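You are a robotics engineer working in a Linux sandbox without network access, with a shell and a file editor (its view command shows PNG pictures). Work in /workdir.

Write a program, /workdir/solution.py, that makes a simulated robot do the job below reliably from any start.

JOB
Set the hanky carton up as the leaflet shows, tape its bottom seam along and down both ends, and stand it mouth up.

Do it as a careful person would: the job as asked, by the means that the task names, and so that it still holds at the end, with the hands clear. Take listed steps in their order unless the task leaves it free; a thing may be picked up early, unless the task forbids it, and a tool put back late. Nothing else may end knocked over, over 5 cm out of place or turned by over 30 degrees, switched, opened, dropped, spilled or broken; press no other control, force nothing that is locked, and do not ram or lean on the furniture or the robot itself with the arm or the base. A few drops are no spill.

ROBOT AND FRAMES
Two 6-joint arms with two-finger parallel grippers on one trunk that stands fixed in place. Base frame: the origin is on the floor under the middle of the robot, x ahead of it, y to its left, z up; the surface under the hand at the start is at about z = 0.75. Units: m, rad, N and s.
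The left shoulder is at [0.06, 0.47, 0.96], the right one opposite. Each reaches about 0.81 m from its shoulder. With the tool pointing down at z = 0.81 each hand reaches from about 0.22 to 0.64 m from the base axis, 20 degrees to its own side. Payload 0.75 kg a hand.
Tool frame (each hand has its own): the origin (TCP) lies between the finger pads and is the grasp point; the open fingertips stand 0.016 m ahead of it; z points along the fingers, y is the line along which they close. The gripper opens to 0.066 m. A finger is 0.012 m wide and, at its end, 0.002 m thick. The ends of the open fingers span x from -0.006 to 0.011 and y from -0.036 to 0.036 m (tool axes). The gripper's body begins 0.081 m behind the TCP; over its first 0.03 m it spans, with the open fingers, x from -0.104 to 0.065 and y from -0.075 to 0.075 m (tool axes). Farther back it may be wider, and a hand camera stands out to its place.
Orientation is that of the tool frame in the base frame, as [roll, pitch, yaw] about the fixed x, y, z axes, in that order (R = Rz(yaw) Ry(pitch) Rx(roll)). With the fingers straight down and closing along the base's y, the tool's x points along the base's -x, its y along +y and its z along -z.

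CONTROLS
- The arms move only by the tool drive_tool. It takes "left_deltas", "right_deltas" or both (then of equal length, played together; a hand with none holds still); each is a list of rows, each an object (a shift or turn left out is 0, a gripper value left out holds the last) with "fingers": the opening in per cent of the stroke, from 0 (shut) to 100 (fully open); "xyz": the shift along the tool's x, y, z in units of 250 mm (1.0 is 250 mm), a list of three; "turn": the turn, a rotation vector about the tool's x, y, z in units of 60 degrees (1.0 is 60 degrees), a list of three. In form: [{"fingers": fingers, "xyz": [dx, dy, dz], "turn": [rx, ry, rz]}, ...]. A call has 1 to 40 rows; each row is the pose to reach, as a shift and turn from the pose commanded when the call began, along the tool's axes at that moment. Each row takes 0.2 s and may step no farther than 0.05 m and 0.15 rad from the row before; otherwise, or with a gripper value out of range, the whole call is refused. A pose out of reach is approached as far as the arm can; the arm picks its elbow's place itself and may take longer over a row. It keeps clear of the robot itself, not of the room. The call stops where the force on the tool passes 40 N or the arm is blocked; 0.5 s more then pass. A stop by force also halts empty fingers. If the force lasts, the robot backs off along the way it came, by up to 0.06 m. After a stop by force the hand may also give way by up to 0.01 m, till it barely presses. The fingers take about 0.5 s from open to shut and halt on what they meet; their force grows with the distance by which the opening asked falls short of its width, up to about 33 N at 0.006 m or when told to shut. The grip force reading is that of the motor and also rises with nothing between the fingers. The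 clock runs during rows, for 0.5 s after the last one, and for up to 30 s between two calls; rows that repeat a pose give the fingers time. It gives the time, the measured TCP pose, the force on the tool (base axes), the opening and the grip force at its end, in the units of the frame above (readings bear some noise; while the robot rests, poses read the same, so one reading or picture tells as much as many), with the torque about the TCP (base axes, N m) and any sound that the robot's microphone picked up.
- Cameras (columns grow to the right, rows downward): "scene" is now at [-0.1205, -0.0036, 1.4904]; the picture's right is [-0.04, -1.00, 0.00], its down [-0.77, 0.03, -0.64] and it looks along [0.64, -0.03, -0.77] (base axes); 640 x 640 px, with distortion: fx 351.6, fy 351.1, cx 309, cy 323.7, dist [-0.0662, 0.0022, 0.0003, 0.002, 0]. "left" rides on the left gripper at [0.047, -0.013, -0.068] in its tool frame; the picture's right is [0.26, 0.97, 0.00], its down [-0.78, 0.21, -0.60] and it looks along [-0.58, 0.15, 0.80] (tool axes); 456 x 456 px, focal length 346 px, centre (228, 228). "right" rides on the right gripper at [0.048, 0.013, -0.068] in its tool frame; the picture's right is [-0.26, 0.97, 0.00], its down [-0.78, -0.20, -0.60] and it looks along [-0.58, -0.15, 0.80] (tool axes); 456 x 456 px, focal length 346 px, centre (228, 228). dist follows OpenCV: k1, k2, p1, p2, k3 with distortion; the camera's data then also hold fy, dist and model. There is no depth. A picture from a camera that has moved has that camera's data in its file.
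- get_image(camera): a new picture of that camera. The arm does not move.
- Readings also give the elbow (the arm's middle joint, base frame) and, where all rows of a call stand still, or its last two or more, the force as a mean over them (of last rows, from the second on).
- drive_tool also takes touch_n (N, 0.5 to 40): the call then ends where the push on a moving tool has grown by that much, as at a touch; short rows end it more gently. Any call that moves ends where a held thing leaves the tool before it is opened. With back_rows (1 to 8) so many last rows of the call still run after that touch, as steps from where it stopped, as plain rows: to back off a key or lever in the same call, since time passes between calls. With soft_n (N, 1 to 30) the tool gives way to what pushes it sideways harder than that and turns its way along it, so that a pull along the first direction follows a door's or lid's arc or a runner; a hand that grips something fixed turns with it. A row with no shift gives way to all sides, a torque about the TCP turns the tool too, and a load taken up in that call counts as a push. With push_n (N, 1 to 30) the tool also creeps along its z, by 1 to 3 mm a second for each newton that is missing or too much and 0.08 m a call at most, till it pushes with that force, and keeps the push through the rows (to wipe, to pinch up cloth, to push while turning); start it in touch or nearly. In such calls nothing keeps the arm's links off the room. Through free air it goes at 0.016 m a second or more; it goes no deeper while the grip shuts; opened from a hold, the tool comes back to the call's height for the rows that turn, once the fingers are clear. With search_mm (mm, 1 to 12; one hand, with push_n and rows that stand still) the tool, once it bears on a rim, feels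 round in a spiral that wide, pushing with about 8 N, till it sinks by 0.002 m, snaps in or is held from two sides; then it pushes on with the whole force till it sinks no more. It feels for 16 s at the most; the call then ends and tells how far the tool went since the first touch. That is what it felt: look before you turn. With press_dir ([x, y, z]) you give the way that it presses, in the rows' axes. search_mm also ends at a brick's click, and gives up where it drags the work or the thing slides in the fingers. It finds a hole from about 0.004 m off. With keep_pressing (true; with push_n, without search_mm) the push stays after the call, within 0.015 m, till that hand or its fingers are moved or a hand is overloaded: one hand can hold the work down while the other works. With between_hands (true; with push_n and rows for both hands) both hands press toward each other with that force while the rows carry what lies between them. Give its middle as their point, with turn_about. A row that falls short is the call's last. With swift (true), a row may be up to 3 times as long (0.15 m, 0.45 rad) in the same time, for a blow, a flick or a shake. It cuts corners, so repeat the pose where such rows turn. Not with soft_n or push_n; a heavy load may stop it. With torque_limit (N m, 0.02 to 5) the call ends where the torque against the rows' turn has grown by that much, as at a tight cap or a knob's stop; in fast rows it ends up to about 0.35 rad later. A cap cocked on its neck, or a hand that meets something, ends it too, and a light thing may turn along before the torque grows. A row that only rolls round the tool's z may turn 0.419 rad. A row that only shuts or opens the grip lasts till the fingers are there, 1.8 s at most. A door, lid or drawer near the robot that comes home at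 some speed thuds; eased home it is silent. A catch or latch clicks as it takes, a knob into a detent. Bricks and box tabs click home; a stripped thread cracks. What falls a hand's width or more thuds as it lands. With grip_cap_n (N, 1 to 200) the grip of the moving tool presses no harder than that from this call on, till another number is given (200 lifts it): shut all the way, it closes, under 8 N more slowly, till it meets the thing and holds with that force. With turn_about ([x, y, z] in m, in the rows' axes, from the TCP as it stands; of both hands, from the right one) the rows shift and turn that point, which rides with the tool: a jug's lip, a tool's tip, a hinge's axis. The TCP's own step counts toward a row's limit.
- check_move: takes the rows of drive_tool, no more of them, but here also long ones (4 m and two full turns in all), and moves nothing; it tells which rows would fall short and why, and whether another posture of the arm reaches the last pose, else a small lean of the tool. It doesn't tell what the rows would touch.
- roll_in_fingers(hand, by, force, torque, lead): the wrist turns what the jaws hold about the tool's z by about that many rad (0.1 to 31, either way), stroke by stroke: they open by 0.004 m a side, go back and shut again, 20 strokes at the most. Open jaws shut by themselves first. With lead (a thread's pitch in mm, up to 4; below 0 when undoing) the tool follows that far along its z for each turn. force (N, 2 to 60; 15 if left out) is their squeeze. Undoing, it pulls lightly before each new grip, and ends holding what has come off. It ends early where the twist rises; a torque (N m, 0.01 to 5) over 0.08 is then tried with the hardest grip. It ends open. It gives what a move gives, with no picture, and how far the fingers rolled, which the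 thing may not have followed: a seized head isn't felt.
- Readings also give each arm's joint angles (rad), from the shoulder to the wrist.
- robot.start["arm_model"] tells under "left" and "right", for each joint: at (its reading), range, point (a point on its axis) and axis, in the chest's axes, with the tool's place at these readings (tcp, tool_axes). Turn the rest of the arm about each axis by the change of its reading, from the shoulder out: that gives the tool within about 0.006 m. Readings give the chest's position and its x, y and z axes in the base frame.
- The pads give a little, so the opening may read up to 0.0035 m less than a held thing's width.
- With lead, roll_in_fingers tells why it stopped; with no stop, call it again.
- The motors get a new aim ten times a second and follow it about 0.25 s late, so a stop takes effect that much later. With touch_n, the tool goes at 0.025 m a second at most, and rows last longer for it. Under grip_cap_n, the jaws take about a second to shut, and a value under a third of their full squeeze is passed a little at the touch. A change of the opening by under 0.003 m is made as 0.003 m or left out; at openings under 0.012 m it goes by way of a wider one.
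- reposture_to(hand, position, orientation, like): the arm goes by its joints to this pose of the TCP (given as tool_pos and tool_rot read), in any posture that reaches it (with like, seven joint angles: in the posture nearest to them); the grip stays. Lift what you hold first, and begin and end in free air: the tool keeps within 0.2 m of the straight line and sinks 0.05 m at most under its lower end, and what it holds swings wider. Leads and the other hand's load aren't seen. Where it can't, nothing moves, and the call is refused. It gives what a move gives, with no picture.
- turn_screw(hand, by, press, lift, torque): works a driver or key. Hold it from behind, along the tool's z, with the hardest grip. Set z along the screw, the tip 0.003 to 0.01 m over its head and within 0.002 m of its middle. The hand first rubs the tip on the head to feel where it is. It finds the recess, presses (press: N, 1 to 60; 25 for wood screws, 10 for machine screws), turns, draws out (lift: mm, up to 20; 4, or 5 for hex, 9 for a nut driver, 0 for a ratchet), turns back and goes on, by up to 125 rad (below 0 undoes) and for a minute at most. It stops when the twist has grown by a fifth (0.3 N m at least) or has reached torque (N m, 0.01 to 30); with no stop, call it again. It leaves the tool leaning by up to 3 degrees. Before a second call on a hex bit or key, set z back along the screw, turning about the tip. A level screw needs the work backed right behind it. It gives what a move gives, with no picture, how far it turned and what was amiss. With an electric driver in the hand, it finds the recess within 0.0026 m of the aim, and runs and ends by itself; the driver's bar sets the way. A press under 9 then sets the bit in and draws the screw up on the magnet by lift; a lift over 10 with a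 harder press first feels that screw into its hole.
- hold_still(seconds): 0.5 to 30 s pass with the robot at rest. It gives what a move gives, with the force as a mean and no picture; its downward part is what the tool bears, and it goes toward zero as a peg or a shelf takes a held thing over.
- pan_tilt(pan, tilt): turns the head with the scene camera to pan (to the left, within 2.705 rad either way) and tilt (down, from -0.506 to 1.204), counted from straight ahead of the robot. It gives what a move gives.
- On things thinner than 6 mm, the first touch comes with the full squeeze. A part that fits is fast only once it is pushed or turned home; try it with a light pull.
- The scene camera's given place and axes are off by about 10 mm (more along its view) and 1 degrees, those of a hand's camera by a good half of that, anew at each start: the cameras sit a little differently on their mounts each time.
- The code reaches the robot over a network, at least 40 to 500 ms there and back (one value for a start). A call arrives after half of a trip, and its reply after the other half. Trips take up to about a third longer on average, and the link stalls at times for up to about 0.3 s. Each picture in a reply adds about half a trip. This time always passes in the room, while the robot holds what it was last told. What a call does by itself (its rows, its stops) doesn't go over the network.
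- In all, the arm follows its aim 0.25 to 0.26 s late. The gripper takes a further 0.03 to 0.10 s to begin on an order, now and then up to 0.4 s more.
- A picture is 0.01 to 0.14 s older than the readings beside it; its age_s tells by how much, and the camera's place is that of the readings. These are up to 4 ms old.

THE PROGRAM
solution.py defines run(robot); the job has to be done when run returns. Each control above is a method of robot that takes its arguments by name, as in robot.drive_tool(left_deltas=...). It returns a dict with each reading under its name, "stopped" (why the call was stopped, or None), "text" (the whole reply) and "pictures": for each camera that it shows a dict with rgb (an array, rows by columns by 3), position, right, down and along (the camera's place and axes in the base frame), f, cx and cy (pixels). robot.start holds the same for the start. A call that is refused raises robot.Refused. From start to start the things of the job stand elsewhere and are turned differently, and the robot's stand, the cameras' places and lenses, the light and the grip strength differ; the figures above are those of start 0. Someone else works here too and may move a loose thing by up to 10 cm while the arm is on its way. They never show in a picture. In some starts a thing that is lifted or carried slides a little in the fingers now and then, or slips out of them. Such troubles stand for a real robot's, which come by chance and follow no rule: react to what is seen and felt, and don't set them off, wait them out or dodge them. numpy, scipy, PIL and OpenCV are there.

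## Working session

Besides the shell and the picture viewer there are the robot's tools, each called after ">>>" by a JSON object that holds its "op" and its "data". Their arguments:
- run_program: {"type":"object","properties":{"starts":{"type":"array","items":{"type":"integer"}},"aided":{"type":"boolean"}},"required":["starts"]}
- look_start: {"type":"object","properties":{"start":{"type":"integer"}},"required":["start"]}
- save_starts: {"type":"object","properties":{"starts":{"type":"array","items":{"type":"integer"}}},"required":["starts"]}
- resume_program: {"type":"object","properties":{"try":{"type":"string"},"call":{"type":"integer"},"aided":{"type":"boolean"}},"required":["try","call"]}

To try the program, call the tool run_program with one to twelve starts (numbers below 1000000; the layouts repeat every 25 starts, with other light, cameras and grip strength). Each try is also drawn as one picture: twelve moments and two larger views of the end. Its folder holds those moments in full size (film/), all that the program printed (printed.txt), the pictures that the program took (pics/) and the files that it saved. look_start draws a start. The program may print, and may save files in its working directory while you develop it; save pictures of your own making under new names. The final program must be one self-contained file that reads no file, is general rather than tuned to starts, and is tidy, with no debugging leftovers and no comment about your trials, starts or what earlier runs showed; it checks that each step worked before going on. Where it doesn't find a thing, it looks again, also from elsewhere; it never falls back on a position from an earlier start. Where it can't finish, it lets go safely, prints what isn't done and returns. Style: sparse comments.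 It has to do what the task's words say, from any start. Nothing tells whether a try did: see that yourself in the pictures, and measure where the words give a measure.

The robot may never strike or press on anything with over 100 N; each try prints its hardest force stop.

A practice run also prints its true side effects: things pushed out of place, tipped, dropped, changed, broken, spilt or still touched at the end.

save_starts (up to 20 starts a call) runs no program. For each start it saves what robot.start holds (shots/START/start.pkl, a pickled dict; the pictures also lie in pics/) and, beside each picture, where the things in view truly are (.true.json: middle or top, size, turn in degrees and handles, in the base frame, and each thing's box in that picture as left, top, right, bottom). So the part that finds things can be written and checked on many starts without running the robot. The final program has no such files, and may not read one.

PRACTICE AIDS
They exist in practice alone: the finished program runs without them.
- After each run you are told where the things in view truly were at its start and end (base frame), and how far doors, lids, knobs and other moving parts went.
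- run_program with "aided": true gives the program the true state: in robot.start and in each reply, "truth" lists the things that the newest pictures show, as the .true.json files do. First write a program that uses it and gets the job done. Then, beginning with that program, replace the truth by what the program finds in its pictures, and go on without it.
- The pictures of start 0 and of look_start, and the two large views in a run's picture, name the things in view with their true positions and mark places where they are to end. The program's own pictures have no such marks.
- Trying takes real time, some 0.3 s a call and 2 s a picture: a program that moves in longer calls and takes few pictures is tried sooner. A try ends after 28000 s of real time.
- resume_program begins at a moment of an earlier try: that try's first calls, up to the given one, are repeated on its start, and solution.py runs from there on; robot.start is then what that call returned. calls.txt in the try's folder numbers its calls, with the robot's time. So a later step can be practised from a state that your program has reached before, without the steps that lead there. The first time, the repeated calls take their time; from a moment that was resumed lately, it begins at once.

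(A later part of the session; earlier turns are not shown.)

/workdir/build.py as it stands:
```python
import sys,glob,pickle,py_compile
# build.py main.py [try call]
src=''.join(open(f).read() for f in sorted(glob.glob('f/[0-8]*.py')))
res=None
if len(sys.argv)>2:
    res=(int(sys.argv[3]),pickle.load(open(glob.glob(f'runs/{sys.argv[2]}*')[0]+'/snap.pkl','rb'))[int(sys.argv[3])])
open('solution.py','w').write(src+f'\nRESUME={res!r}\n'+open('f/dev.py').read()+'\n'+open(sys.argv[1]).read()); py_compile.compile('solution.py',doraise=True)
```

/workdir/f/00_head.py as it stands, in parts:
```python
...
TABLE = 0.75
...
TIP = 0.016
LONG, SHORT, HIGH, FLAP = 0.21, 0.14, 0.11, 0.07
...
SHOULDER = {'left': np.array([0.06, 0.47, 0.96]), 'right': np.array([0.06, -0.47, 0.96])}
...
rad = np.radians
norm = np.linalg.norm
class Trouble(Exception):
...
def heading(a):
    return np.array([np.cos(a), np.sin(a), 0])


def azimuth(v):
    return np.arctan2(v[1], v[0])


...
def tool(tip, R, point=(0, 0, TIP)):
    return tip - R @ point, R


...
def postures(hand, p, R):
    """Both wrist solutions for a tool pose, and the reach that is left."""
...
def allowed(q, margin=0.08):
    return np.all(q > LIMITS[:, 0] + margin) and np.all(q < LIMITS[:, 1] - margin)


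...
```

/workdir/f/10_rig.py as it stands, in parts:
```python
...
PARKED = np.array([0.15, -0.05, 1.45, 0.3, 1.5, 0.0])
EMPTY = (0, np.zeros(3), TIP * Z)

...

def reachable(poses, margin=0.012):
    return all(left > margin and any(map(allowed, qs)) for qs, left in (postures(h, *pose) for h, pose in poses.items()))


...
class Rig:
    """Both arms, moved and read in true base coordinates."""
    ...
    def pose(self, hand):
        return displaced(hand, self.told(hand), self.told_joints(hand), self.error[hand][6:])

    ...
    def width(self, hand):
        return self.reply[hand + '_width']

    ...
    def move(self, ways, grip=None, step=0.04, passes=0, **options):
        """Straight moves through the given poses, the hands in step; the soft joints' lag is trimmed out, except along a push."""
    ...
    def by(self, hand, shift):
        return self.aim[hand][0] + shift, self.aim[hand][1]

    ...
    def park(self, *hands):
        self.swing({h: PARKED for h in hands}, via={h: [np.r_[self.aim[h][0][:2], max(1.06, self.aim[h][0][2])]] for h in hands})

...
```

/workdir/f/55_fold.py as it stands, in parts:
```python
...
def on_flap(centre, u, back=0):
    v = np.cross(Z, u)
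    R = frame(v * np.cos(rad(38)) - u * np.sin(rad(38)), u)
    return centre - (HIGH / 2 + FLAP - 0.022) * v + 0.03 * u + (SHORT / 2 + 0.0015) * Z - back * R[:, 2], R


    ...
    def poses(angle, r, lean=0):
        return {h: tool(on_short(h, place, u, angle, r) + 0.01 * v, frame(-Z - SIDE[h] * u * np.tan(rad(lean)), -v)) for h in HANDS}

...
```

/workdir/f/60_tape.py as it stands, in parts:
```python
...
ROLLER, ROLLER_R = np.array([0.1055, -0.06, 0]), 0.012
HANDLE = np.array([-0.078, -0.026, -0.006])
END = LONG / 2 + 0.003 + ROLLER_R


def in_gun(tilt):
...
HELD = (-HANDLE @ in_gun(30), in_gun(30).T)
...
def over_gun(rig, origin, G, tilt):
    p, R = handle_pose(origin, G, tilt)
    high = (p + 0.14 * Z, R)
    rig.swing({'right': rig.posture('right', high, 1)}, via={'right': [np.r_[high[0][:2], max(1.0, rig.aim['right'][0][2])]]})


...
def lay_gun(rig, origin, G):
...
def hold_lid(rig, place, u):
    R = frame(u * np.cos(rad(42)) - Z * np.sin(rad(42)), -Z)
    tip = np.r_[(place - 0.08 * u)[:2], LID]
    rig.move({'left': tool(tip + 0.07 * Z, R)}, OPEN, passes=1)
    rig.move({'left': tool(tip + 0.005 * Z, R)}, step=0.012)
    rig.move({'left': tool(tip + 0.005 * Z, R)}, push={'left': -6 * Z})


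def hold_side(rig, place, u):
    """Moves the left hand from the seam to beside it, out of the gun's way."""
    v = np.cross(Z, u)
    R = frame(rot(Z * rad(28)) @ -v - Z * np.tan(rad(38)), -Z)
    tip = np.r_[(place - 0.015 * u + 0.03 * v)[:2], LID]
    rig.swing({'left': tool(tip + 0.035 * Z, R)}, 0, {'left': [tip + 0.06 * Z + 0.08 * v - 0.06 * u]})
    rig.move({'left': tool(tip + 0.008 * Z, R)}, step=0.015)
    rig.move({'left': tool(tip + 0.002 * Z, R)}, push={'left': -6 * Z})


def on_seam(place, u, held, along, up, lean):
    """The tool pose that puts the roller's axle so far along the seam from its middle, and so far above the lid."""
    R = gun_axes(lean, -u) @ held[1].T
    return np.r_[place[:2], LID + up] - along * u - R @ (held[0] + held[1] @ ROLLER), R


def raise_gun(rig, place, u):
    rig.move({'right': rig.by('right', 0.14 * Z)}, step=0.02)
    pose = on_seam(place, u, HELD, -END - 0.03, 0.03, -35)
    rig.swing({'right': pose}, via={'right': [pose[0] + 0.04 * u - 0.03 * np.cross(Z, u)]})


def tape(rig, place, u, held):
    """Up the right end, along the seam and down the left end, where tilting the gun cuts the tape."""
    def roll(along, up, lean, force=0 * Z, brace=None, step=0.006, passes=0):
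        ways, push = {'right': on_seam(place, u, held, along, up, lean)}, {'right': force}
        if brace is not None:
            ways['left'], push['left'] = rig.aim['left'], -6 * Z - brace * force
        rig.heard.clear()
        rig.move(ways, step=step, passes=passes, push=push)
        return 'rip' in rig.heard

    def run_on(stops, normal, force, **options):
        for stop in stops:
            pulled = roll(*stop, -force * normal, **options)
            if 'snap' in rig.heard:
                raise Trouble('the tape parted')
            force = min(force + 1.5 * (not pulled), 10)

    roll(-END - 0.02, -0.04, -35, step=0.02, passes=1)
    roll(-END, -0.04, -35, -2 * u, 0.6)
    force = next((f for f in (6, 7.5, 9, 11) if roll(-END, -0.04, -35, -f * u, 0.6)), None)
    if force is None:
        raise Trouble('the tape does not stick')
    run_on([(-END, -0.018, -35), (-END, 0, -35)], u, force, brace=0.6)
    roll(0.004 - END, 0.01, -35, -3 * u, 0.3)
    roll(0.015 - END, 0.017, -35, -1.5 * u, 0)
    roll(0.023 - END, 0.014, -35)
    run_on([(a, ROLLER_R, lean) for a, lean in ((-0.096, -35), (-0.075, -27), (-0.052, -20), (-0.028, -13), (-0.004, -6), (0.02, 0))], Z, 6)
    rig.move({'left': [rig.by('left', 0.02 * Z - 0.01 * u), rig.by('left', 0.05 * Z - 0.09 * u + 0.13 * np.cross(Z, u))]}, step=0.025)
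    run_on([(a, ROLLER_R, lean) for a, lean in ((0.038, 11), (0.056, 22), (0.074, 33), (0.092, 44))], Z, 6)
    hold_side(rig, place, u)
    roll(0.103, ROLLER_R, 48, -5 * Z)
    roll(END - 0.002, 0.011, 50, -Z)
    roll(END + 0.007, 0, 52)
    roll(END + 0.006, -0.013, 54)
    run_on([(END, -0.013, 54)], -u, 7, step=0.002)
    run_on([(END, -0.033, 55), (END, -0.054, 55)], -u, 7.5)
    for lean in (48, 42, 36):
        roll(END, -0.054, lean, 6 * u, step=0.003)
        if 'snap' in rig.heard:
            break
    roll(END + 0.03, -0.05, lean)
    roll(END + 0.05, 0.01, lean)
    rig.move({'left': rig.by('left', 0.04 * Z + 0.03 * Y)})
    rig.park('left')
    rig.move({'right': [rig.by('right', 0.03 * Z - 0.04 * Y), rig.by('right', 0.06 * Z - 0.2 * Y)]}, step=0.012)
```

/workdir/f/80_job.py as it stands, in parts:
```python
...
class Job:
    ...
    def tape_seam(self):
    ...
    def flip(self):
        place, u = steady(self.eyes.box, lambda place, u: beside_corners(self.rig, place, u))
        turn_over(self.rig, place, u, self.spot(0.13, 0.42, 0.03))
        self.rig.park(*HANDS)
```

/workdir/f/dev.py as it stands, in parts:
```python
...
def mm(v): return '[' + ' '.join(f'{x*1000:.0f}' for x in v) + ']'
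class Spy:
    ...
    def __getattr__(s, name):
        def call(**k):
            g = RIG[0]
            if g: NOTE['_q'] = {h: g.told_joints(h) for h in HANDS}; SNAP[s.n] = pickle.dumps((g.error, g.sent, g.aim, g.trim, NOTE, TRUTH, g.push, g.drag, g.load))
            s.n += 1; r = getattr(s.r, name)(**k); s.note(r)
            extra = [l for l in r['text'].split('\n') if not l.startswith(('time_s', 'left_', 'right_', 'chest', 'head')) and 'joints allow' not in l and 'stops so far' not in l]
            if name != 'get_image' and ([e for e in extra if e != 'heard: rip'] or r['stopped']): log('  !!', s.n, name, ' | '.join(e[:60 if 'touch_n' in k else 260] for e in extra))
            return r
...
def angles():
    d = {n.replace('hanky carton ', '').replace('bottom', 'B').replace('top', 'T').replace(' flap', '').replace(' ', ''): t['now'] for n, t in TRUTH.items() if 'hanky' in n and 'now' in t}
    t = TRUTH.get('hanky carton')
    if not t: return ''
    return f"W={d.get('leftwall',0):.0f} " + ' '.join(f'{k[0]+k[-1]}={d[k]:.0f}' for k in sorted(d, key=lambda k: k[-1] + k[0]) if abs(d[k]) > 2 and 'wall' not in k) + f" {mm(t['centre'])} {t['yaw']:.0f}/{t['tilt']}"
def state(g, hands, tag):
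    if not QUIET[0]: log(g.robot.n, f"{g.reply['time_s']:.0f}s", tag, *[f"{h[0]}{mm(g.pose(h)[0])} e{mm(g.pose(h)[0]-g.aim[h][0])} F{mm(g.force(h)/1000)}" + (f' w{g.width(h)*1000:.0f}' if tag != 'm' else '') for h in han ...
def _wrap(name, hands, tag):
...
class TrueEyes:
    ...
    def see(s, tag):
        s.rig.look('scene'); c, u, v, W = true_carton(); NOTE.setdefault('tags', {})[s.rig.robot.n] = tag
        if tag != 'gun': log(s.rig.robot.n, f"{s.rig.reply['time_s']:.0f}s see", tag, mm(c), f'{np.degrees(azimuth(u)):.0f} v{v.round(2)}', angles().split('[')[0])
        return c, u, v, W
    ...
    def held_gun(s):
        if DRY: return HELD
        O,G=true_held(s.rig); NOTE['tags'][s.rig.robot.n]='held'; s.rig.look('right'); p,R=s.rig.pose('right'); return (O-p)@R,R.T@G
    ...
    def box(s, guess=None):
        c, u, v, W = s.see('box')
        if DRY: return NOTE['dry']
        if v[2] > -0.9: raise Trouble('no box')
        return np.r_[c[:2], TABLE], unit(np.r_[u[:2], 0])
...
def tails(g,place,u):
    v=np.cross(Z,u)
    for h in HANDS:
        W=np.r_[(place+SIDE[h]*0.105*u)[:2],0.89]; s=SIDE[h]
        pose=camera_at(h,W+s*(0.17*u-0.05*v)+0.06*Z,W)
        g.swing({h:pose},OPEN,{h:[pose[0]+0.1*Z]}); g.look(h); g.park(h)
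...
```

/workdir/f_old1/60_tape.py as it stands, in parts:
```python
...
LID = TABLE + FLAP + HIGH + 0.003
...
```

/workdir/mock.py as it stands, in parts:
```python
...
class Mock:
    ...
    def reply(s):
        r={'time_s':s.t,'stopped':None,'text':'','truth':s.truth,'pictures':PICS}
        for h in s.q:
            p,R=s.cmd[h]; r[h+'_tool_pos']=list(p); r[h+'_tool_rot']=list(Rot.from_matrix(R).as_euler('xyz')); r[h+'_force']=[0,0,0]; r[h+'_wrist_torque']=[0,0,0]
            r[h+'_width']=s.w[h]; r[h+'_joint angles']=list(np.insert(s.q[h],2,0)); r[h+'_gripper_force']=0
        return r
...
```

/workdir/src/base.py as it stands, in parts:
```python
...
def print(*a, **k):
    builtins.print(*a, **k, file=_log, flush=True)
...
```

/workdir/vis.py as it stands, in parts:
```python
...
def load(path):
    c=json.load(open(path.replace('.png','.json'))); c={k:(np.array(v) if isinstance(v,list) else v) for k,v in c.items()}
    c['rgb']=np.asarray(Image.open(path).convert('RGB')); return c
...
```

```bash
cd /workdir && python3 - <<'E'
s=open('f/10_rig.py').read()
s=s.replace('''def reachable(poses, margin=0.012):
    return all(left > margin and any(map(allowed, qs)) for qs, left in (postures(h, *pose) for h, pose in poses.items()))
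''','''def off_trunk(p, R):
    """The room between a hand and the deck that the arms stand on."""
    return (((p + HULL @ R.T)[:, [0, 2]] - DECK).max(1)).min()


def reachable(poses, margin=0.012):
    return all(left > margin and any(map(allowed, qs)) and off_trunk(*poses[h]) > 0.004
               for h, (qs, left) in ((h, postures(h, *pose)) for h, pose in poses.items()))
''')
s=s.replace('''EMPTY = (0,''','''DECK = np.array([0.18, 0.83])
HULL = np.array([corner for part in (((0,), (-0.036, 0.036), (TIP,)), ((-0.037, 0.022), (-0.076, 0.076), (-0.08, -0.105)),
                                     ((-0.115,), (-0.022, 0.022), (-0.095, -0.145)), ((0.062,), (-0.026, 0.026), (-0.07, -0.09)),
                                     ((-0.03, 0.03), (-0.03, 0.03), (-0.2,))) for corner in itertools.product(*part)])
EMPTY = (0,''')
open('f/10_rig.py','w').write(s)
E
cat > ds.py <<'E'
from lib import *
for gx in (0.40,0.45):
    place=np.array([gx,-0.085,TABLE]); u=heading(azimuth(place-SHOULDER['right'])-rad(87))
    for a,up,leans in ((-END-0.02,-0.04,(-60,-50,-45,-40,-35,-25)),(-END,0,(-50,-45,-35,-25)),(-0.096,0.012,(-35,-25,-15,-5,5)),(-0.05,0.012,(-20,-10,0,10)),(0.02,0.012,(0,10,20)),(0.1,0.012,(10,20,30,44,60)),(END+0.007,0,(40,52,60,70)),(END,-0.054,(36,45,55,62,70,78)),(END+0.05,-0.05,(36,55))):
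        o=[]
        for l in leans:
            p,R=on_seam(place,u,HELD,a,up,l); qs,left=postures('right',p,R); q=qs[0] if allowed(qs[0]) else qs[1]
            o.append(f"{l}:{left*1000:.0f}/{off_trunk(p,R)*1000:.0f}/{'' if allowed(q) else 'X'}{q[3]:.1f},{q[4]:.1f},{q[5]:.1f}")
        print(gx,round(a,3),up,' '.join(o))
# start 1 swing
T=np.array([0.418,0.003,0.823]); pose=on_flap(T,-Y,0.06); print(pose[0],off_trunk(*pose),postures('right',*pose))
E
python3 ds.py
```

```text
0.4 -0.14 -0.04 -60:53/387/1.4,1.3,-0.8 -50:65/373/1.3,1.2,-0.8 -45:72/361/1.3,1.2,-0.9 -40:80/348/1.3,1.1,-0.9 -35:88/335/1.2,1.1,-1.0 -25:105/304/1.2,0.9,-1.0
0.4 -0.12 0 -50:72/357/1.3,1.2,-0.8 -45:77/346/1.3,1.2,-0.8 -35:88/319/1.2,1.1,-0.9 -25:101/306/1.1,1.0,-0.9
0.4 -0.096 0.012 -35:99/314/1.2,1.0,-0.9 -25:110/295/1.1,0.9,-0.9 -15:122/281/1.0,0.8,-0.9 -5:134/278/0.8,0.7,-0.9 5:148/280/0.6,0.5,-0.8
0.4 -0.05 0.012 -20:138/267/1.0,0.8,-0.9 -10:146/275/0.8,0.6,-0.8 0:154/280/0.6,0.5,-0.7 10:163/279/0.2,0.4,-0.4
0.4 0.02 0.012 0:166/280/0.2,0.4,-0.3 10:167/279/-0.3,0.4,0.1 20:168/273/-0.7,0.5,0.4
0.4 0.1 0.012 10:158/279/-0.6,0.5,0.5 20:150/273/-0.9,0.7,0.7 30:142/262/-1.1,0.8,0.7 44:132/233/-1.3,1.0,0.7 60:121/181/-1.4,1.1,0.7
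0.4 0.127 0 40:126/233/-1.2,1.0,0.8 52:115/196/-1.4,1.1,0.7 60:108/169/-1.4,1.2,0.7 70:100/133/-1.5,1.3,0.7
0.4 0.12 -0.054 36:157/187/-1.3,0.8,1.0 45:145/164/-1.4,1.0,1.0 55:132/132/-1.5,1.1,0.9 62:123/108/-1.5,1.2,0.9 70:113/79/-1.6,1.2,0.8 78:104/50/-1.6,1.3,0.8
0.4 0.17 -0.05 36:128/191/-1.3,0.9,1.0 55:97/136/-1.4,1.2,0.8
0.45 -0.14 -0.04 -60:29/417/1.4,1.3,-0.6 -50:41/398/1.3,1.2,-0.7 -45:48/387/1.3,1.1,-0.8 -40:55/375/1.2,1.1,-0.8 -35:63/362/1.2,1.0,-0.9 -25:79/334/1.1,0.9,-1.0
0.45 -0.12 0 -50:48/384/1.3,1.2,-0.7 -45:53/372/1.2,1.1,-0.7 -35:64/347/1.2,1.0,-0.8 -25:76/334/1.1,0.9,-0.8
0.45 -0.096 0.012 -35:74/330/1.1,1.0,-0.8 -25:84/327/1.0,0.9,-0.8 -15:96/311/0.9,0.8,-0.8 -5:108/289/0.7,0.7,-0.8 5:121/280/0.5,0.5,-0.7
0.45 -0.05 0.012 -20:111/287/1.0,0.8,-0.8 -10:119/276/0.8,0.6,-0.7 0:127/280/0.5,0.5,-0.6 10:135/279/0.1,0.4,-0.4
0.45 0.02 0.012 0:139/280/0.2,0.5,-0.3 10:140/279/-0.2,0.4,0.1 20:140/273/-0.7,0.5,0.4
0.45 0.1 0.012 10:132/279/-0.6,0.5,0.5 20:124/273/-0.8,0.7,0.6 30:117/262/-1.0,0.8,0.7 44:107/233/-1.2,0.9,0.7 60:97/181/-1.4,1.1,0.6
0.45 0.127 0 40:102/233/-1.2,0.9,0.7 52:91/196/-1.3,1.1,0.7 60:84/169/-1.4,1.1,0.6 70:77/133/-1.5,1.2,0.6
0.45 0.12 -0.054 36:131/187/-1.3,0.8,0.9 45:119/164/-1.4,0.9,0.9 55:107/132/-1.4,1.0,0.8 62:99/108/-1.5,1.1,0.8 70:90/79/-1.6,1.2,0.7 78:81/50/-1.6,1.3,0.7
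0.45 0.17 -0.05 36:103/191/-1.2,0.9,0.9 55:74/136/-1.4,1.1,0.7
[ 0.268 -0.064  0.894] -0.011499999999999955 (array([[ 1.395,  0.552,  2.323, -2.391,  1.374,  1.391],
       [ 1.395,  0.552,  2.323,  0.75 , -1.374, -1.751]]), np.float64(0.3112375118363647))
```

```bash
cd /workdir && python3 - <<'E'
s=open('f/60_tape.py').read()
a=s.index("    def run_on(stops"); b=s.index("    roll(END + 0.03, -0.05, lean)")
s=s[:a]+'''    def run_on(stops, normal, force, **options):
        for stop in stops:
            pulled = roll(*stop, -force * normal, **options)
            if 'snap' in rig.heard:
                raise Trouble('the tape parted')
            pried = rig.width('right') > grip + 0.0006
            force = np.clip(force + (-1 if pried else 0 if pulled else 1.5), 5.5, 10)

    grip = rig.width('right')
    roll(-END - 0.02, -0.042, -48, step=0.02, passes=1)
    roll(-END, -0.042, -48, -2 * u, 0.6)
    force = next((f for f in (6, 7.5, 9, 11) if roll(-END, -0.042, -48, -f * u, 0.6)), None)
    if force is None:
        raise Trouble('the tape does not stick')
    run_on([(-END, -0.02, -47), (-END, 0, -44)], u, force, brace=0.6)
    roll(0.003 - END, 0.009, -38, -2 * u, 0.3)
    roll(0.012 - END, 0.017, -30, -u, 0)
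    roll(0.021 - END, 0.014, -22)
    run_on([(a, ROLLER_R, lean) for a, lean in ((-0.097, -18), (-0.075, -12), (-0.052, -8), (-0.028, -4), (-0.004, -2), (0.02, 0))], Z, 6.5)
    rig.move({'left': [rig.by('left', 0.02 * Z - 0.01 * u), rig.by('left', 0.05 * Z - 0.09 * u + 0.13 * np.cross(Z, u))]}, step=0.025)
    run_on([(a, ROLLER_R, lean) for a, lean in ((0.041, 8), (0.062, 14), (0.083, 19), (0.103, 23))], Z, 7)
    roll(0.103, ROLLER_R, 32, -2 * Z)
    roll(0.103, ROLLER_R, 54, -2 * Z, step=0.015)
    hold_side(rig, place, u)
    roll(END - 0.002, 0.011, 60, -Z)
    roll(END + 0.007, 0, 65)
    roll(END + 0.005, -0.011, 68)
    run_on([(END, -0.011, 68)], -u, 6, step=0.002)
    run_on([(END, -0.032, 68), (END, -0.053, 68)], -u, 6.5)
    for lean, force in ((56, 5), (48, 4.5), (42, 4), (36, 4)):
        roll(END, -0.053, lean, force * u, step=0.008)
        if 'snap' in rig.heard:
            break
'''+s[b:]
s=s.replace("on_seam(place, u, HELD, -END - 0.03, 0.03, -35)","on_seam(place, u, HELD, -END - 0.03, 0.03, -35)")
open('f/60_tape.py','w').write(s)
s=open('f/dev.py').read()
s=s.replace("""f"{h[0]}{mm(g.pose(h)[0])} e{mm(g.pose(h)[0]-g.aim[h][0])} F{mm(g.force(h)/1000)}" + (f' w{g.width(h)*1000:.0f}' if tag != 'm' else '') for h in hands], angles())""",
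"""f"{h[0]}{mm(g.pose(h)[0])} e{mm(g.pose(h)[0]-g.aim[h][0])} F{mm(g.force(h)/1000)}" + (f" p{norm(g.push[h]):.1f} w{g.width(h)*1000:.1f} T{norm(g.reply[h+'_wrist_torque']):.2f} {','.join(g.heard)}" if g.load[h][0] else f' w{g.width(h)*1000:.0f}' if tag != 'm' else '') for h in hands], angles().split('[')[0][:5]+'['+angles().split('[')[-1] if g.load['right'][0] else angles())""")
s=s.replace("if e != 'heard: rip']","if e.replace(', rip', '') != 'heard: rip']")
open('f/dev.py','w').write(s)
E
cat > m/c.py <<'E'
def main(robot):
    g=Rig(robot); j=Job(g); eyes=j.eyes; place,u=eyes.box()
    raise_gun(g,place,u); tape(g,place,u,eyes.held_gun()); eyes.held_gun()
    over_gun(g,*NOTE['home'],30); lay_gun(g,*NOTE['home']); g.park('right'); tails(g,*eyes.box()); j.flip(); eyes.see('end')
E
grep -E '^(18[6-9]|19[0-7]) ' runs/059_start17/log.txt | cut -c1-100; python3 build.py m/c.py 059_start17 191
```

```text
186 see gun [575 -450 779] -18.0 0
187 260s sw r[494 -448 914] e[1 2 1] F[-0 1 1] w12 W=89 bB=90 fB=90 lB=91 rB=92 [378 -146 875] -45/9
188 see gun [575 -450 779] -18.0 0
189 262s m r[494 -448 814] e[1 3 1] F[0 -0 2] W=89 bB=90 fB=90 lB=91 rB=92 [378 -146 875] -45/90
190 263s m r[494 -449 774] e[1 2 1] F[1 0 1] W=89 bB=90 fB=90 lB=91 rB=92 [378 -146 875] -45/90
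191 264s g r[494 -447 773] e[1 3 0] F[0 -0 4] w22 W=89 bB=90 fB=90 lB=91 rB=92 [378 -146 875] -45/90
192 264s see box [429 -95 875] -46 v[-0. -0. -1.] W=89 bB=90 fB=90 lB=91 rB=92 
193 267s m r[495 -447 917] e[2 3 4] F[1 0 -6] W=89 bB=90 fB=90 lB=91 rB=92 [378 -146 875] -45/90
194 272s sw r[629 -292 1099] e[-1 1 5] F[-6 0 -6] w22 W=89 bB=90 fB=90 lB=91 rB=92 [378 -146 875] -4
```

>>> {"op": "resume_program", "data": {"try": "059_start17", "call": 191, "aided": true}}

```text
start 17: the program ran to its end; ended at 321 s after 35 calls; force stops 0; side effects: hanky carton back is still touched; tape gun is still touched; hanky carton back bottom is still touched; picture: runs/061_start17/film.png
truly, at the start (base frame, m): hanky carton middle [0.453, -0.065, 0.751], turned 78.0 degrees; hanky carton back top flap middle [0.393, 0.091, 0.76], turned to 0.0 degrees (shut 90.0, open 0.0); hanky carton left wall middle [0.445, -0.099, 0.757], turned to 2.0 degrees (shut 90.0, open 0.0); blue tape gun middle [0.539, -0.448, 0.779], turned -18.0 degrees; hanky carton left top flap middle [0.36, -0.081, 0.757], turned to 0.0 degrees (shut 90.0, open 0.0); hanky carton front top flap middle [0.364, -0.046, 0.751], turned to 0.0 degrees (shut 90.0, open 0.0); hanky carton left bottom flap middle [0.531, -0.117, 0.757], turned to 0.0 degrees (shut 90.0, open 0.0); hanky carton back wall middle [0.481, 0.072, 0.76], turned to 178.0 degrees (shut 90.0, open 0.0); hanky carton back bottom flap middle [0.57, 0.053, 0.76], turned to 0.0 degrees (shut 90.0, open 0.0)
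truly, at the end (base frame, m): hanky carton middle [0.281, 0.106, 0.872], turned -72.0 degrees; blue tape gun middle [0.297, 0.052, 1.015], turned -49.0 degrees; hanky carton front bottom flap middle [0.313, 0.116, 0.936], turned to 77.1 degrees (shut 90.0, open 0.0); hanky carton left bottom flap middle [0.326, 0.191, 0.925], turned to 90.2 degrees (shut 90.0, open 0.0); hanky carton back bottom flap middle [0.387, 0.133, 0.945], turned to 64.4 degrees (shut 90.0, open 0.0); hanky carton left wall middle [0.318, 0.226, 0.874], turned to 87.2 degrees (shut 90.0, open 0.0); hanky carton back wall middle [0.419, 0.143, 0.875], turned to 92.8 degrees (shut 90.0, open 0.0); hanky carton front top flap middle [0.284, 0.107, 0.782], turned to 1.4 degrees (shut 90.0, open 0.0); hanky carton back top flap middle [0.421, 0.144, 0.785], turned to 1.1 degrees (shut 90.0, open 0.0); hanky carton left top flap middle [0.32, 0.226, 0.787], turned to 0.6 degrees (shut 90.0, open 0.0); marker pen middle [0.655, 0.225, 0.759], turned 7.0 degrees; carton leaflet middle [0.871, -0.144, 0.883], turned -74.0 degrees; new tape roll middle [0.655, 0.315, 0.774], turned -90.0 degrees
truly, parts that move: hanky carton back top flap turns from 90 (shut) to 0 (open) degrees: 0 at the start, -6.8 to 1.4 on the way, 1.1 at the end; hanky carton left wall turns from 90 (shut) to 0 (open) degrees: 2 at the start, 2 to 135 on the way, 87.2 at the end; hanky carton left top flap turns from 90 (shut) to 0 (open) degrees: 0 at the start, -1.4 to 0.6 on the way, 0.6 at the end; hanky carton front top flap turns from 90 (shut) to 0 (open) degrees: 0 at the start, -0.1 to 8.9 on the way, 1.4 at the end; hanky carton left bottom flap turns from 90 (shut) to 0 (open) degrees: 0 at the start, -2.3 to 157.1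 on the way, 90.2 at the end; hanky carton back wall turns from 90 (shut) to 0 (open) degrees: 178 at the start, 45 to 178 on the way, 92.8 at the end; hanky carton back bottom flap turns from 90 (shut) to 0 (open) degrees: 0 at the start, -6 to 90.4 on the way, 64.4 at the end; top desk drawers desk drawer slides from 0 (shut) to 335 (open) mm: 0 at the start, 0 to 0 on the way, 0 at the end
```

```bash
cd /workdir && ./L | cut -c1-170
```

```text
/workdir/runs/061_start17
192 see gun [574 -451 779] -17.0 0
193 264s see box [429 -95 875] -46 v[-0. -0. -1.] W=89 bB=90 fB=90 lB=91 rB=92 
194 267s m r[495 -448 917] e[2 2 4] F[1 1 -7] p0.0 w21.8 T0.20  W=89 [378 -146 875] -45/90
195 273s sw r[630 -292 1100] e[-1 2 6] F[-6 0 -4] p0.0 w21.8 T0.23  W=89 [378 -146 875] -45/90
   held: shift [2 5 7] rot [-0.1  4.2  0.1]
-- tape
199 276s m r[647 -298 997] e[2 1 4] F[-2 0 -3] p0.0 w21.8 T0.31  W=89 [378 -146 875] -45/90
200 277s m r[631 -287 989] e[1 -3 -5] F[9 -2 -4] p2.0 w21.8 T0.41  l[364 -29 950] e[-0 1 1] F[-1 2 20] W=89 [376 -145 877] -45/90
201 278s m r[630 -284 989] e[-1 1 -4] F[4 -3 -7] p6.0 w21.8 T0.82 rip l[366 -30 950] e[1 -1 1] F[-3 5 18] W=89 [374 -143 878] -45/90
202 279s m r[628 -280 1016] e[-1 3 -2] F[3 -4 -8] p6.0 w21.8 T0.72 rip l[366 -30 950] e[2 -1 1] F[-2 -1 22] W=89 [374 -143 879] -45/90
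203 281s m r[623 -274 1044] e[-2 5 -1] F[3 -3 -8] p6.0 w21.8 T0.58  l[365 -29 950] e[1 0 2] F[-1 -1 19] W=89 [373 -142 879] -45/90
204 282s m r[613 -263 1072] e[-2 5 2] F[8 -0 -4] p2.0 w21.8 T0.16  l[365 -29 950] e[0 0 2] F[2 -4 20] W=89 [373 -142 879] -45/90
205 284s m r[594 -244 1098] e[-1 3 2] F[7 1 -3] p1.0 w21.8 T0.11  l[365 -29 950] e[0 1 2] F[1 -2 20] W=88 [372 -141 880] -45/90
206 286s m r[576 -230 1112] e[2 -5 5] F[8 1 -1] p0.0 w21.8 T0.15  W=88 [372 -141 880] -45/90
207 288s m r[568 -221 1086] e[4 -5 -26] F[7 1 -3] p6.5 w21.8 T0.18  W=88 [372 -141 880] -45/90
208 290s m r[547 -204 1089] e[11 -17 -31] F[8 -1 -3] p8.0 w21.8 T0.57 rip W=88 [372 -141 880] -45/90
209 291s m r[525 -181 1095] e[13 -19 -29] F[10 -2 -3] p8.0 w22.9 T0.96  W=88 [372 -141 880] -45/90
210 293s m r[501 -156 1099] e[14 -20 -28] F[10 -2 -5] p7.0 w24.4 T1.25  W=88 [370 -142 880] -45/90
211 295s m r[487 -142 1102] e[22 -28 -27] F[13 -4 -5] p6.0 w25.7 T1.51  W=88 [366 -143 880] -45/89
212 297s m r[470 -124 1105] e[26 -32 -25] F[11 -8 -7] p5.5 w27.3 T1.91  W=88 [362 -145 880] -45/89
213 299s m l[393 127 1002] e[-2 2 3] F[3 -4 -1] W=87 [314 40 875] -65/90
214 301s m r[399 -50 1103] e[-12 8 -29] F[-2 -4 -6] p7.0 w21.6 T0.19  W=87 [311 44 875] -66/90
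215 303s m r[382 -30 1094] e[-1 -0 -37] F[-1 -5 -6] p8.5 w21.6 T0.28  W=87 [310 45 875] -66/90
216 305s m r[356 -3 1088] e[-1 -1 -41] F[-1 -4 -5] p10.0 w21.6 T0.23  W=87 [297 63 874] -68/88
217 307s m r[333 21 1087] e[-1 1 -39] F[-1 -5 -5] p10.0 w21.6 T0.27  W=87 [287 87 873] -71/88
218 309s m r[313 42 1114] e[-1 1 -3] F[-1 -6 -5] p2.0 w21.6 T0.34  W=87 [286 91 873] -71/88
219 310s m r[271 84 1072] e[-2 0 -6] F[-0 -6 -5] p2.0 w21.6 T0.35  W=87 [284 103 872] -71/88
-- hold_side
220 313s sw l[442 -50 978] e[-1 1 0] F[-6 5 -1] w0 W=87 [284 103 872] -71/88
221 314s m l[443 -50 951] e[-0 1 0] F[1 -1 2] W=87 [284 103 872] -71/88
222 315s m l[440 -47 922] e[-3 4 -23] F[1 -1 9] W=87 [281 105 872] -72/89
223 317s m r[258 103 1060] e[4 -1 -1] F[0 -9 -4] p1.0 w21.6 T0.27  W=87 [281 106 872] -72/89
224 319s m r[248 113 1041] e[7 -3 4] F[0 -9 -3] p0.0 w21.6 T0.17  W=87 [281 106 872] -72/89
225 320s m r[243 118 1024] e[5 -1 6] F[0 -3 -1] p0.0 w21.6 T0.29  W=87 [281 106 872] -72/89
  !! 226 drive_tool heard: snap
226 321s m r[260 110 1015] e[18 -6 -3] F[-1 6 -2] p6.0 w21.6 T0.23 snap W=87 [281 106 872] -72/89
ENDED Trouble('the tape parted')
```

```bash
cd /workdir && python3 - <<'E'
s=open('f/60_tape.py').read()
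s=s.replace("tip = np.r_[(place - 0.08 * u)[:2], LID]","tip = np.r_[(place - 0.03 * u)[:2], LID]")
s=s.replace("rig.move({'left': tool(tip + 0.005 * Z, R)}, push={'left': -6 * Z})","rig.move({'left': tool(tip + 0.005 * Z, R)}, push={'left': -HOLD * Z})")
s=s.replace("rig.move({'left': tool(tip + 0.002 * Z, R)}, push={'left': -6 * Z})","rig.move({'left': tool(tip + 0.002 * Z, R)}, push={'left': -0.8 * HOLD * Z})")
s=s.replace("rig.aim['left'], -6 * Z - brace * force","rig.aim['left'], -HOLD * Z - brace * force")
s=s.replace("END = LONG / 2 + 0.003 + ROLLER_R\n","END = LONG / 2 + 0.003 + ROLLER_R\nHOLD = 12\n")
a=s.index("    roll(0.012 - END, 0.017, -30"); b=s.index("    roll(0.103, ROLLER_R, 32")
s=s[:a]+'''    roll(0.014 - END, 0.016, -30, -u, 0)
    roll(0.027 - END, 0.014, -22)
    run_on([(a, ROLLER_R, lean) for a, lean in ((-0.092, -18), (-0.071, -12), (-0.05, -7))], Z, 6.5)
    rig.move({'left': [rig.by('left', 0.02 * Z - 0.01 * u), rig.by('left', 0.05 * Z - 0.12 * u + 0.13 * np.cross(Z, u))]}, step=0.025)
    run_on([(a, ROLLER_R, 3 + 200 * a) for a in np.linspace(-0.028, 0.103, 7)], Z, 6.5)
'''+s[b:]
open('f/60_tape.py','w').write(s)
E
cat > m/c.py <<'E'
def main(robot):
    g=Rig(robot); j=Job(g); j.home=NOTE['home']; eyes=j.eyes
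    j.tape_seam(); tails(g,*eyes.box()); j.flip(); eyes.see('end')
E
python3 build.py m/c.py 059_start17 179;  grep -E '^(17[6-9]|18[0-3]) ' runs/059_start17/log.txt | cut -c1-100
```

```text
176 242s m l[466 -46 980] e[3 3 4] F[4 1 8] r[421 -117 948] e[3 1 2] F[1 -3 14] W=88 bB=41 fB=90 lB=
177 244s m l[459 -52 969] e[-1 -0 0] F[6 -2 6] r[421 -117 948] e[3 1 6] F[4 -1 18] W=88 bB=63 fB=90 
178 244s m l[453 -56 950] e[-5 -2 -3] F[3 -1 9] r[419 -119 947] e[2 -0 6] F[5 1 15] W=88 bB=90 fB=90
179 246s m l[460 3 1031] e[-3 0 -1] F[4 -5 0] r[399 -177 1029] e[-2 -1 -1] F[2 1 -2] W=89 bB=45 fB=4
180 250s sw r[432 -355 1129] e[-2 -1 1] F[-0 0 -3] w12 W=89 bB=45 fB=49 lB=90 rB=92 [378 -145 875] -
181 250s see box [429 -95 875] -45 v[-0. -0. -1.] W=89 bB=45 fB=49 lB=90 rB=92 
183 252s m l[363 -29 1013] e[-1 1 -0] F[-1 -2 -2] W=89 bB=45 fB=49 lB=90 rB=92 [378 -145 875] -45/90
```

>>> {"op": "resume_program", "data": {"try": "059_start17", "call": 179, "aided": true}}

```text
start 17: the program ran to its end; ended at 281 s after 26 calls; force stops 0; side effects: hanky carton back bottom is still touched; hanky carton front bottom is still touched; tape gun is still touched; picture: runs/062_start17/film.png
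truly, at the start (base frame, m): hanky carton middle [0.453, -0.065, 0.751], turned 78.0 degrees; hanky carton back top flap middle [0.393, 0.091, 0.76], turned to 0.0 degrees (shut 90.0, open 0.0); hanky carton left wall middle [0.445, -0.099, 0.757], turned to 2.0 degrees (shut 90.0, open 0.0); blue tape gun middle [0.539, -0.448, 0.779], turned -18.0 degrees; hanky carton left top flap middle [0.36, -0.081, 0.757], turned to 0.0 degrees (shut 90.0, open 0.0); hanky carton front top flap middle [0.364, -0.046, 0.751], turned to 0.0 degrees (shut 90.0, open 0.0); hanky carton left bottom flap middle [0.531, -0.117, 0.757], turned to 0.0 degrees (shut 90.0, open 0.0); hanky carton back wall middle [0.481, 0.072, 0.76], turned to 178.0 degrees (shut 90.0, open 0.0); hanky carton back bottom flap middle [0.57, 0.053, 0.76], turned to 0.0 degrees (shut 90.0, open 0.0)
truly, at the end (base frame, m): hanky carton middle [0.378, -0.145, 0.875], turned -45.0 degrees; hanky carton left bottom flap middle [0.378, -0.046, 0.921], turned to 98.8 degrees (shut 90.0, open 0.0); hanky carton front bottom flap middle [0.403, -0.12, 0.93], turned to 90.8 degrees (shut 90.0, open 0.0); hanky carton back bottom flap middle [0.456, -0.071, 0.93], turned to 90.6 degrees (shut 90.0, open 0.0); blue tape gun middle [0.61, -0.279, 0.946], turned 134.0 degrees; hanky carton left wall middle [0.354, -0.021, 0.875], turned to 88.7 degrees (shut 90.0, open 0.0); hanky carton back wall middle [0.481, -0.046, 0.875], turned to 91.3 degrees (shut 90.0, open 0.0); hanky carton left top flap middle [0.353, -0.02, 0.788], turned to -1.1 degrees (shut 90.0, open 0.0); hanky carton front top flap middle [0.379, -0.145, 0.785], turned to 1.7 degrees (shut 90.0, open 0.0); hanky carton back top flap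 middle [0.481, -0.046, 0.785], turned to 0.7 degrees (shut 90.0, open 0.0); carton leaflet middle [0.871, -0.144, 0.883], turned -74.0 degrees; used tissue carton first short base flap middle [0.892, -0.507, 0.818], turned to -8.8 degrees (shut 90.0, open 0.0); flat cup carton first short base flap middle [0.864, -0.521, 0.786], turned to 0.1 degrees (shut 90.0, open 0.0); flat biscuit carton first short base flap middle [0.88, -0.52, 0.792], turned to 0.1 degrees (shut 90.0, open 0.0); flat tea carton first short base flap middle [0.868, -0.523, 0.774], turned to 0.1 degrees (shut 90.0, open 0.0); used tissue carton second long base flap middle [0.889, -0.53, 0.808], turned to -0.0 degrees (shut 90.0, open 0.0)
truly, parts that move: hanky carton back top flap turns from 90 (shut) to 0 (open) degrees: 0 at the start, -3.5 to 1.4 on the way, 0.7 at the end; hanky carton left wall turns from 90 (shut) to 0 (open) degrees: 2 at the start, 2 to 135 on the way, 88.7 at the end; hanky carton left top flap turns from 90 (shut) to 0 (open) degrees: 0 at the start, -1.4 to 0 on the way, -1.1 at the end; hanky carton front top flap turns from 90 (shut) to 0 (open) degrees: 0 at the start, -0.1 to 6.8 on the way, 1.7 at the end; hanky carton left bottom flap turns from 90 (shut) to 0 (open) degrees: 0 at the start, -2.3 to 157.1 on the way, 98.8 at the end; hanky carton back wall turns from 90 (shut) to 0 (open) degrees: 178 at the start, 45 to 178 on the way, 91.3 at the end; hanky carton back bottom flap turns from 90 (shut) to 0 (open) degrees: 0 at the start, -6 to 90.6 on the way, 90.6 at the end; top desk drawers desk drawer slides from 0 (shut) to 335 (open) mm: 0 at the start, 0 to 0 on the way, 0 at the end
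```

```bash
cd /workdir && ./L | cut -c1-170 | tail -22
```

```text
184 252s m l[399 -65 1013] e[-0 0 -0] F[-1 3 0] W=89 bB=45 fB=49 lB=90 rB=92 [378 -145 875] -45/90
185 254s m l[400 -66 961] e[1 -1 12] F[0 0 8] W=89 bB=75 fB=73 lB=90 rB=92 [378 -145 875] -45/90
186 255s m l[396 -67 949] e[-3 -2 0] F[-0 0 33] W=89 bB=90 fB=90 lB=91 rB=92 [378 -145 875] -45/90
187 see gun [575 -450 779] -18.0 0
188 261s sw r[494 -448 913] e[1 2 0] F[0 -0 2] w12 W=89 bB=91 fB=90 lB=93 rB=92 [378 -145 875] -45/90
189 see gun [575 -450 779] -18.0 0
-- take_gun
190 262s m r[494 -448 814] e[1 2 1] F[2 -0 2] W=89 bB=91 fB=90 lB=93 rB=92 [378 -145 875] -45/90
192 264s m r[494 -448 773] e[1 2 0] F[1 0 1] W=89 bB=91 fB=90 lB=93 rB=92 [378 -145 875] -45/90
193 266s g r[493 -449 773] e[0 2 -0] F[-1 -1 6] w22 W=89 bB=91 fB=90 lB=93 rB=92 [378 -145 875] -45/90
194 266s see box [429 -95 875] -45 v[-0. -0. -1.] W=89 bB=91 fB=90 lB=93 rB=92 
195 268s m r[493 -449 917] e[0 2 4] F[1 -1 -8] p0.0 w21.8 T0.21  W=89 [378 -145 875] -45/90
196 274s sw r[632 -291 1100] e[0 1 6] F[-5 0 -5] p0.0 w21.8 T0.21  W=89 [378 -145 875] -45/90
   held: shift [-1 5 6] rot [0.2 0.8 0.4]
-- tape
200 276s m r[645 -296 994] e[0 1 3] F[1 0 -2] p0.0 w21.8 T0.28  W=89 [378 -145 875] -45/90
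201 278s m r[634 -285 987] e[3 -3 -5] F[9 -2 -6] p2.0 w21.8 T0.47 rip l[400 -63 949] e[0 3 0] F[-4 7 31] W=89 [378 -145 875] -45/90
202 279s m r[633 -284 989] e[2 -2 -2] F[10 -5 -6] p6.0 w21.8 T0.84  l[402 -64 949] e[3 1 0] F[-3 6 29] W=89 [378 -145 875] -45/90
203 279s m r[632 -284 991] e[1 -2 -1] F[12 -4 -6] p7.5 w21.8 T0.85  l[403 -64 949] e[3 1 0] F[-2 4 30] W=89 [378 -145 875] -45/90
204 280s m r[631 -284 991] e[0 -2 -0] F[8 -6 -6] p9.0 w22.1 T1.00  l[403 -64 949] e[4 1 0] F[-1 2 28] W=89 [378 -145 875] -45/90
205 281s m r[631 -282 991] e[-0 -0 -0] F[8 -7 -5] p11.0 w22.1 T1.06  l[403 -65 949] e[3 -0 1] F[-1 0 28] W=89 [378 -145 875] -45/90
ENDED Trouble('the tape does not stick')
```

```bash
cd /workdir && python3 - <<'E'
s=open('f/60_tape.py').read()
s=s.replace("""    rig.move({'left': tool(tip + 0.005 * Z, R)}, step=0.012)
""","""    rig.move({'left': tool(tip + 0.014 * Z, R)}, step=0.012, push={'left': -5 * Z})
""").replace("HOLD = 12","HOLD = 14").replace("-0.8 * HOLD * Z","-0.5 * HOLD * Z")
a=s.index("    def run_on(stops"); b=s.index("    roll(0.003 - END")
s=s[:a]+'''    def run_on(stops, normal, force, **options):
        pulls = 0
        for stop in stops:
            pulled = roll(*stop, -force * normal, **options)
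            if 'snap' in rig.heard:
                raise Trouble('the tape parted')
            if norm(rig.pose('right')[0] - rig.aim['right'][0]) > 0.022:
                raise Trouble('the tape gun left the carton')
            pried = rig.width('right') > grip + 0.0006
            force, pulls = np.clip(force + (-1 if pried else 0 if pulled else 1), 5, 8.5), pulls + pulled
        return pulls

    grip = rig.width('right')
    roll(-END - 0.02, -0.04, -48, step=0.02, passes=1)
    roll(-END, -0.04, -48, -2 * u, 0.6)
    if not run_on([(-END, -0.04, -48), (-END, -0.02, -47), (-END, 0, -44)], u, 5, brace=0.6):
        raise Trouble('the tape does not stick')
'''+s[b:]
open('f/60_tape.py','w').write(s)
E
python3 build.py m/c.py 059_start17 179
```

```text
(no output)
```

>>> {"op": "resume_program", "data": {"try": "059_start17", "call": 179, "aided": true}}

```text
start 17: the program ran to its end; ended at 321 s after 48 calls; force stops 0; side effects: hanky carton back bottom is still touched; tape gun is still touched; picture: runs/063_start17/film.png
truly, at the start (base frame, m): hanky carton middle [0.453, -0.065, 0.751], turned 78.0 degrees; hanky carton back top flap middle [0.393, 0.091, 0.76], turned to 0.0 degrees (shut 90.0, open 0.0); hanky carton left wall middle [0.445, -0.099, 0.757], turned to 2.0 degrees (shut 90.0, open 0.0); blue tape gun middle [0.539, -0.448, 0.779], turned -18.0 degrees; hanky carton left top flap middle [0.36, -0.081, 0.757], turned to 0.0 degrees (shut 90.0, open 0.0); hanky carton front top flap middle [0.364, -0.046, 0.751], turned to 0.0 degrees (shut 90.0, open 0.0); hanky carton left bottom flap middle [0.531, -0.117, 0.757], turned to 0.0 degrees (shut 90.0, open 0.0); hanky carton back wall middle [0.481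, 0.072, 0.76], turned to 178.0 degrees (shut 90.0, open 0.0); hanky carton back bottom flap middle [0.57, 0.053, 0.76], turned to 0.0 degrees (shut 90.0, open 0.0)
truly, at the end (base frame, m): hanky carton middle [0.348, -0.129, 0.873], turned -50.0 degrees; hanky carton back bottom flap middle [0.432, -0.061, 0.928], turned to 91.0 degrees (shut 90.0, open 0.0); blue tape gun middle [0.296, 0.058, 1.02], turned -50.0 degrees; hanky carton back wall middle [0.46, -0.038, 0.874], turned to 91.1 degrees (shut 90.0, open 0.0); hanky carton front bottom flap middle [0.375, -0.106, 0.928], turned to 90.9 degrees (shut 90.0, open 0.0); hanky carton left bottom flap middle [0.357, -0.029, 0.919], turned to 100.5 degrees (shut 90.0, open 0.0); hanky carton left wall middle [0.336, -0.002, 0.873], turned to 88.9 degrees (shut 90.0, open 0.0); hanky carton front top flap middle [0.356, -0.122, 0.784], turned to 15.8 degrees (shut 90.0, open 0.0); hanky carton left top flap middle [0.336, -0.001, 0.786], turned to -1.0 degrees (shut 90.0, open 0.0); marker pen middle [0.655, 0.225, 0.759], turned 7.0 degrees; carton leaflet middle [0.871, -0.144, 0.883], turned -74.0 degrees
truly, parts that move: hanky carton back top flap turns from 90 (shut) to 0 (open) degrees: 0 at the start, 0 to 0 on the way, 0 at the end; hanky carton left wall turns from 90 (shut) to 0 (open) degrees: 2 at the start, 2 to 88.9 on the way, 88.9 at the end; hanky carton left top flap turns from 90 (shut) to 0 (open) degrees: 0 at the start, -1.1 to 0 on the way, -1 at the end; hanky carton front top flap turns from 90 (shut) to 0 (open) degrees: 0 at the start, 0 to 18.5 on the way, 15.8 at the end; hanky carton left bottom flap turns from 90 (shut) to 0 (open) degrees: 0 at the start, 0 to 105.7 on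 the way, 100.5 at the end; hanky carton back wall turns from 90 (shut) to 0 (open) degrees: 178 at the start, 91.1 to 178 on the way, 91.1 at the end; hanky carton back bottom flap turns from 90 (shut) to 0 (open) degrees: 0 at the start, 0 to 91 on the way, 91 at the end; hanky carton front bottom flap turns from 90 (shut) to 0 (open) degrees: 49.3 at the start, 49.3 to 91.1 on the way, 90.9 at the end
```

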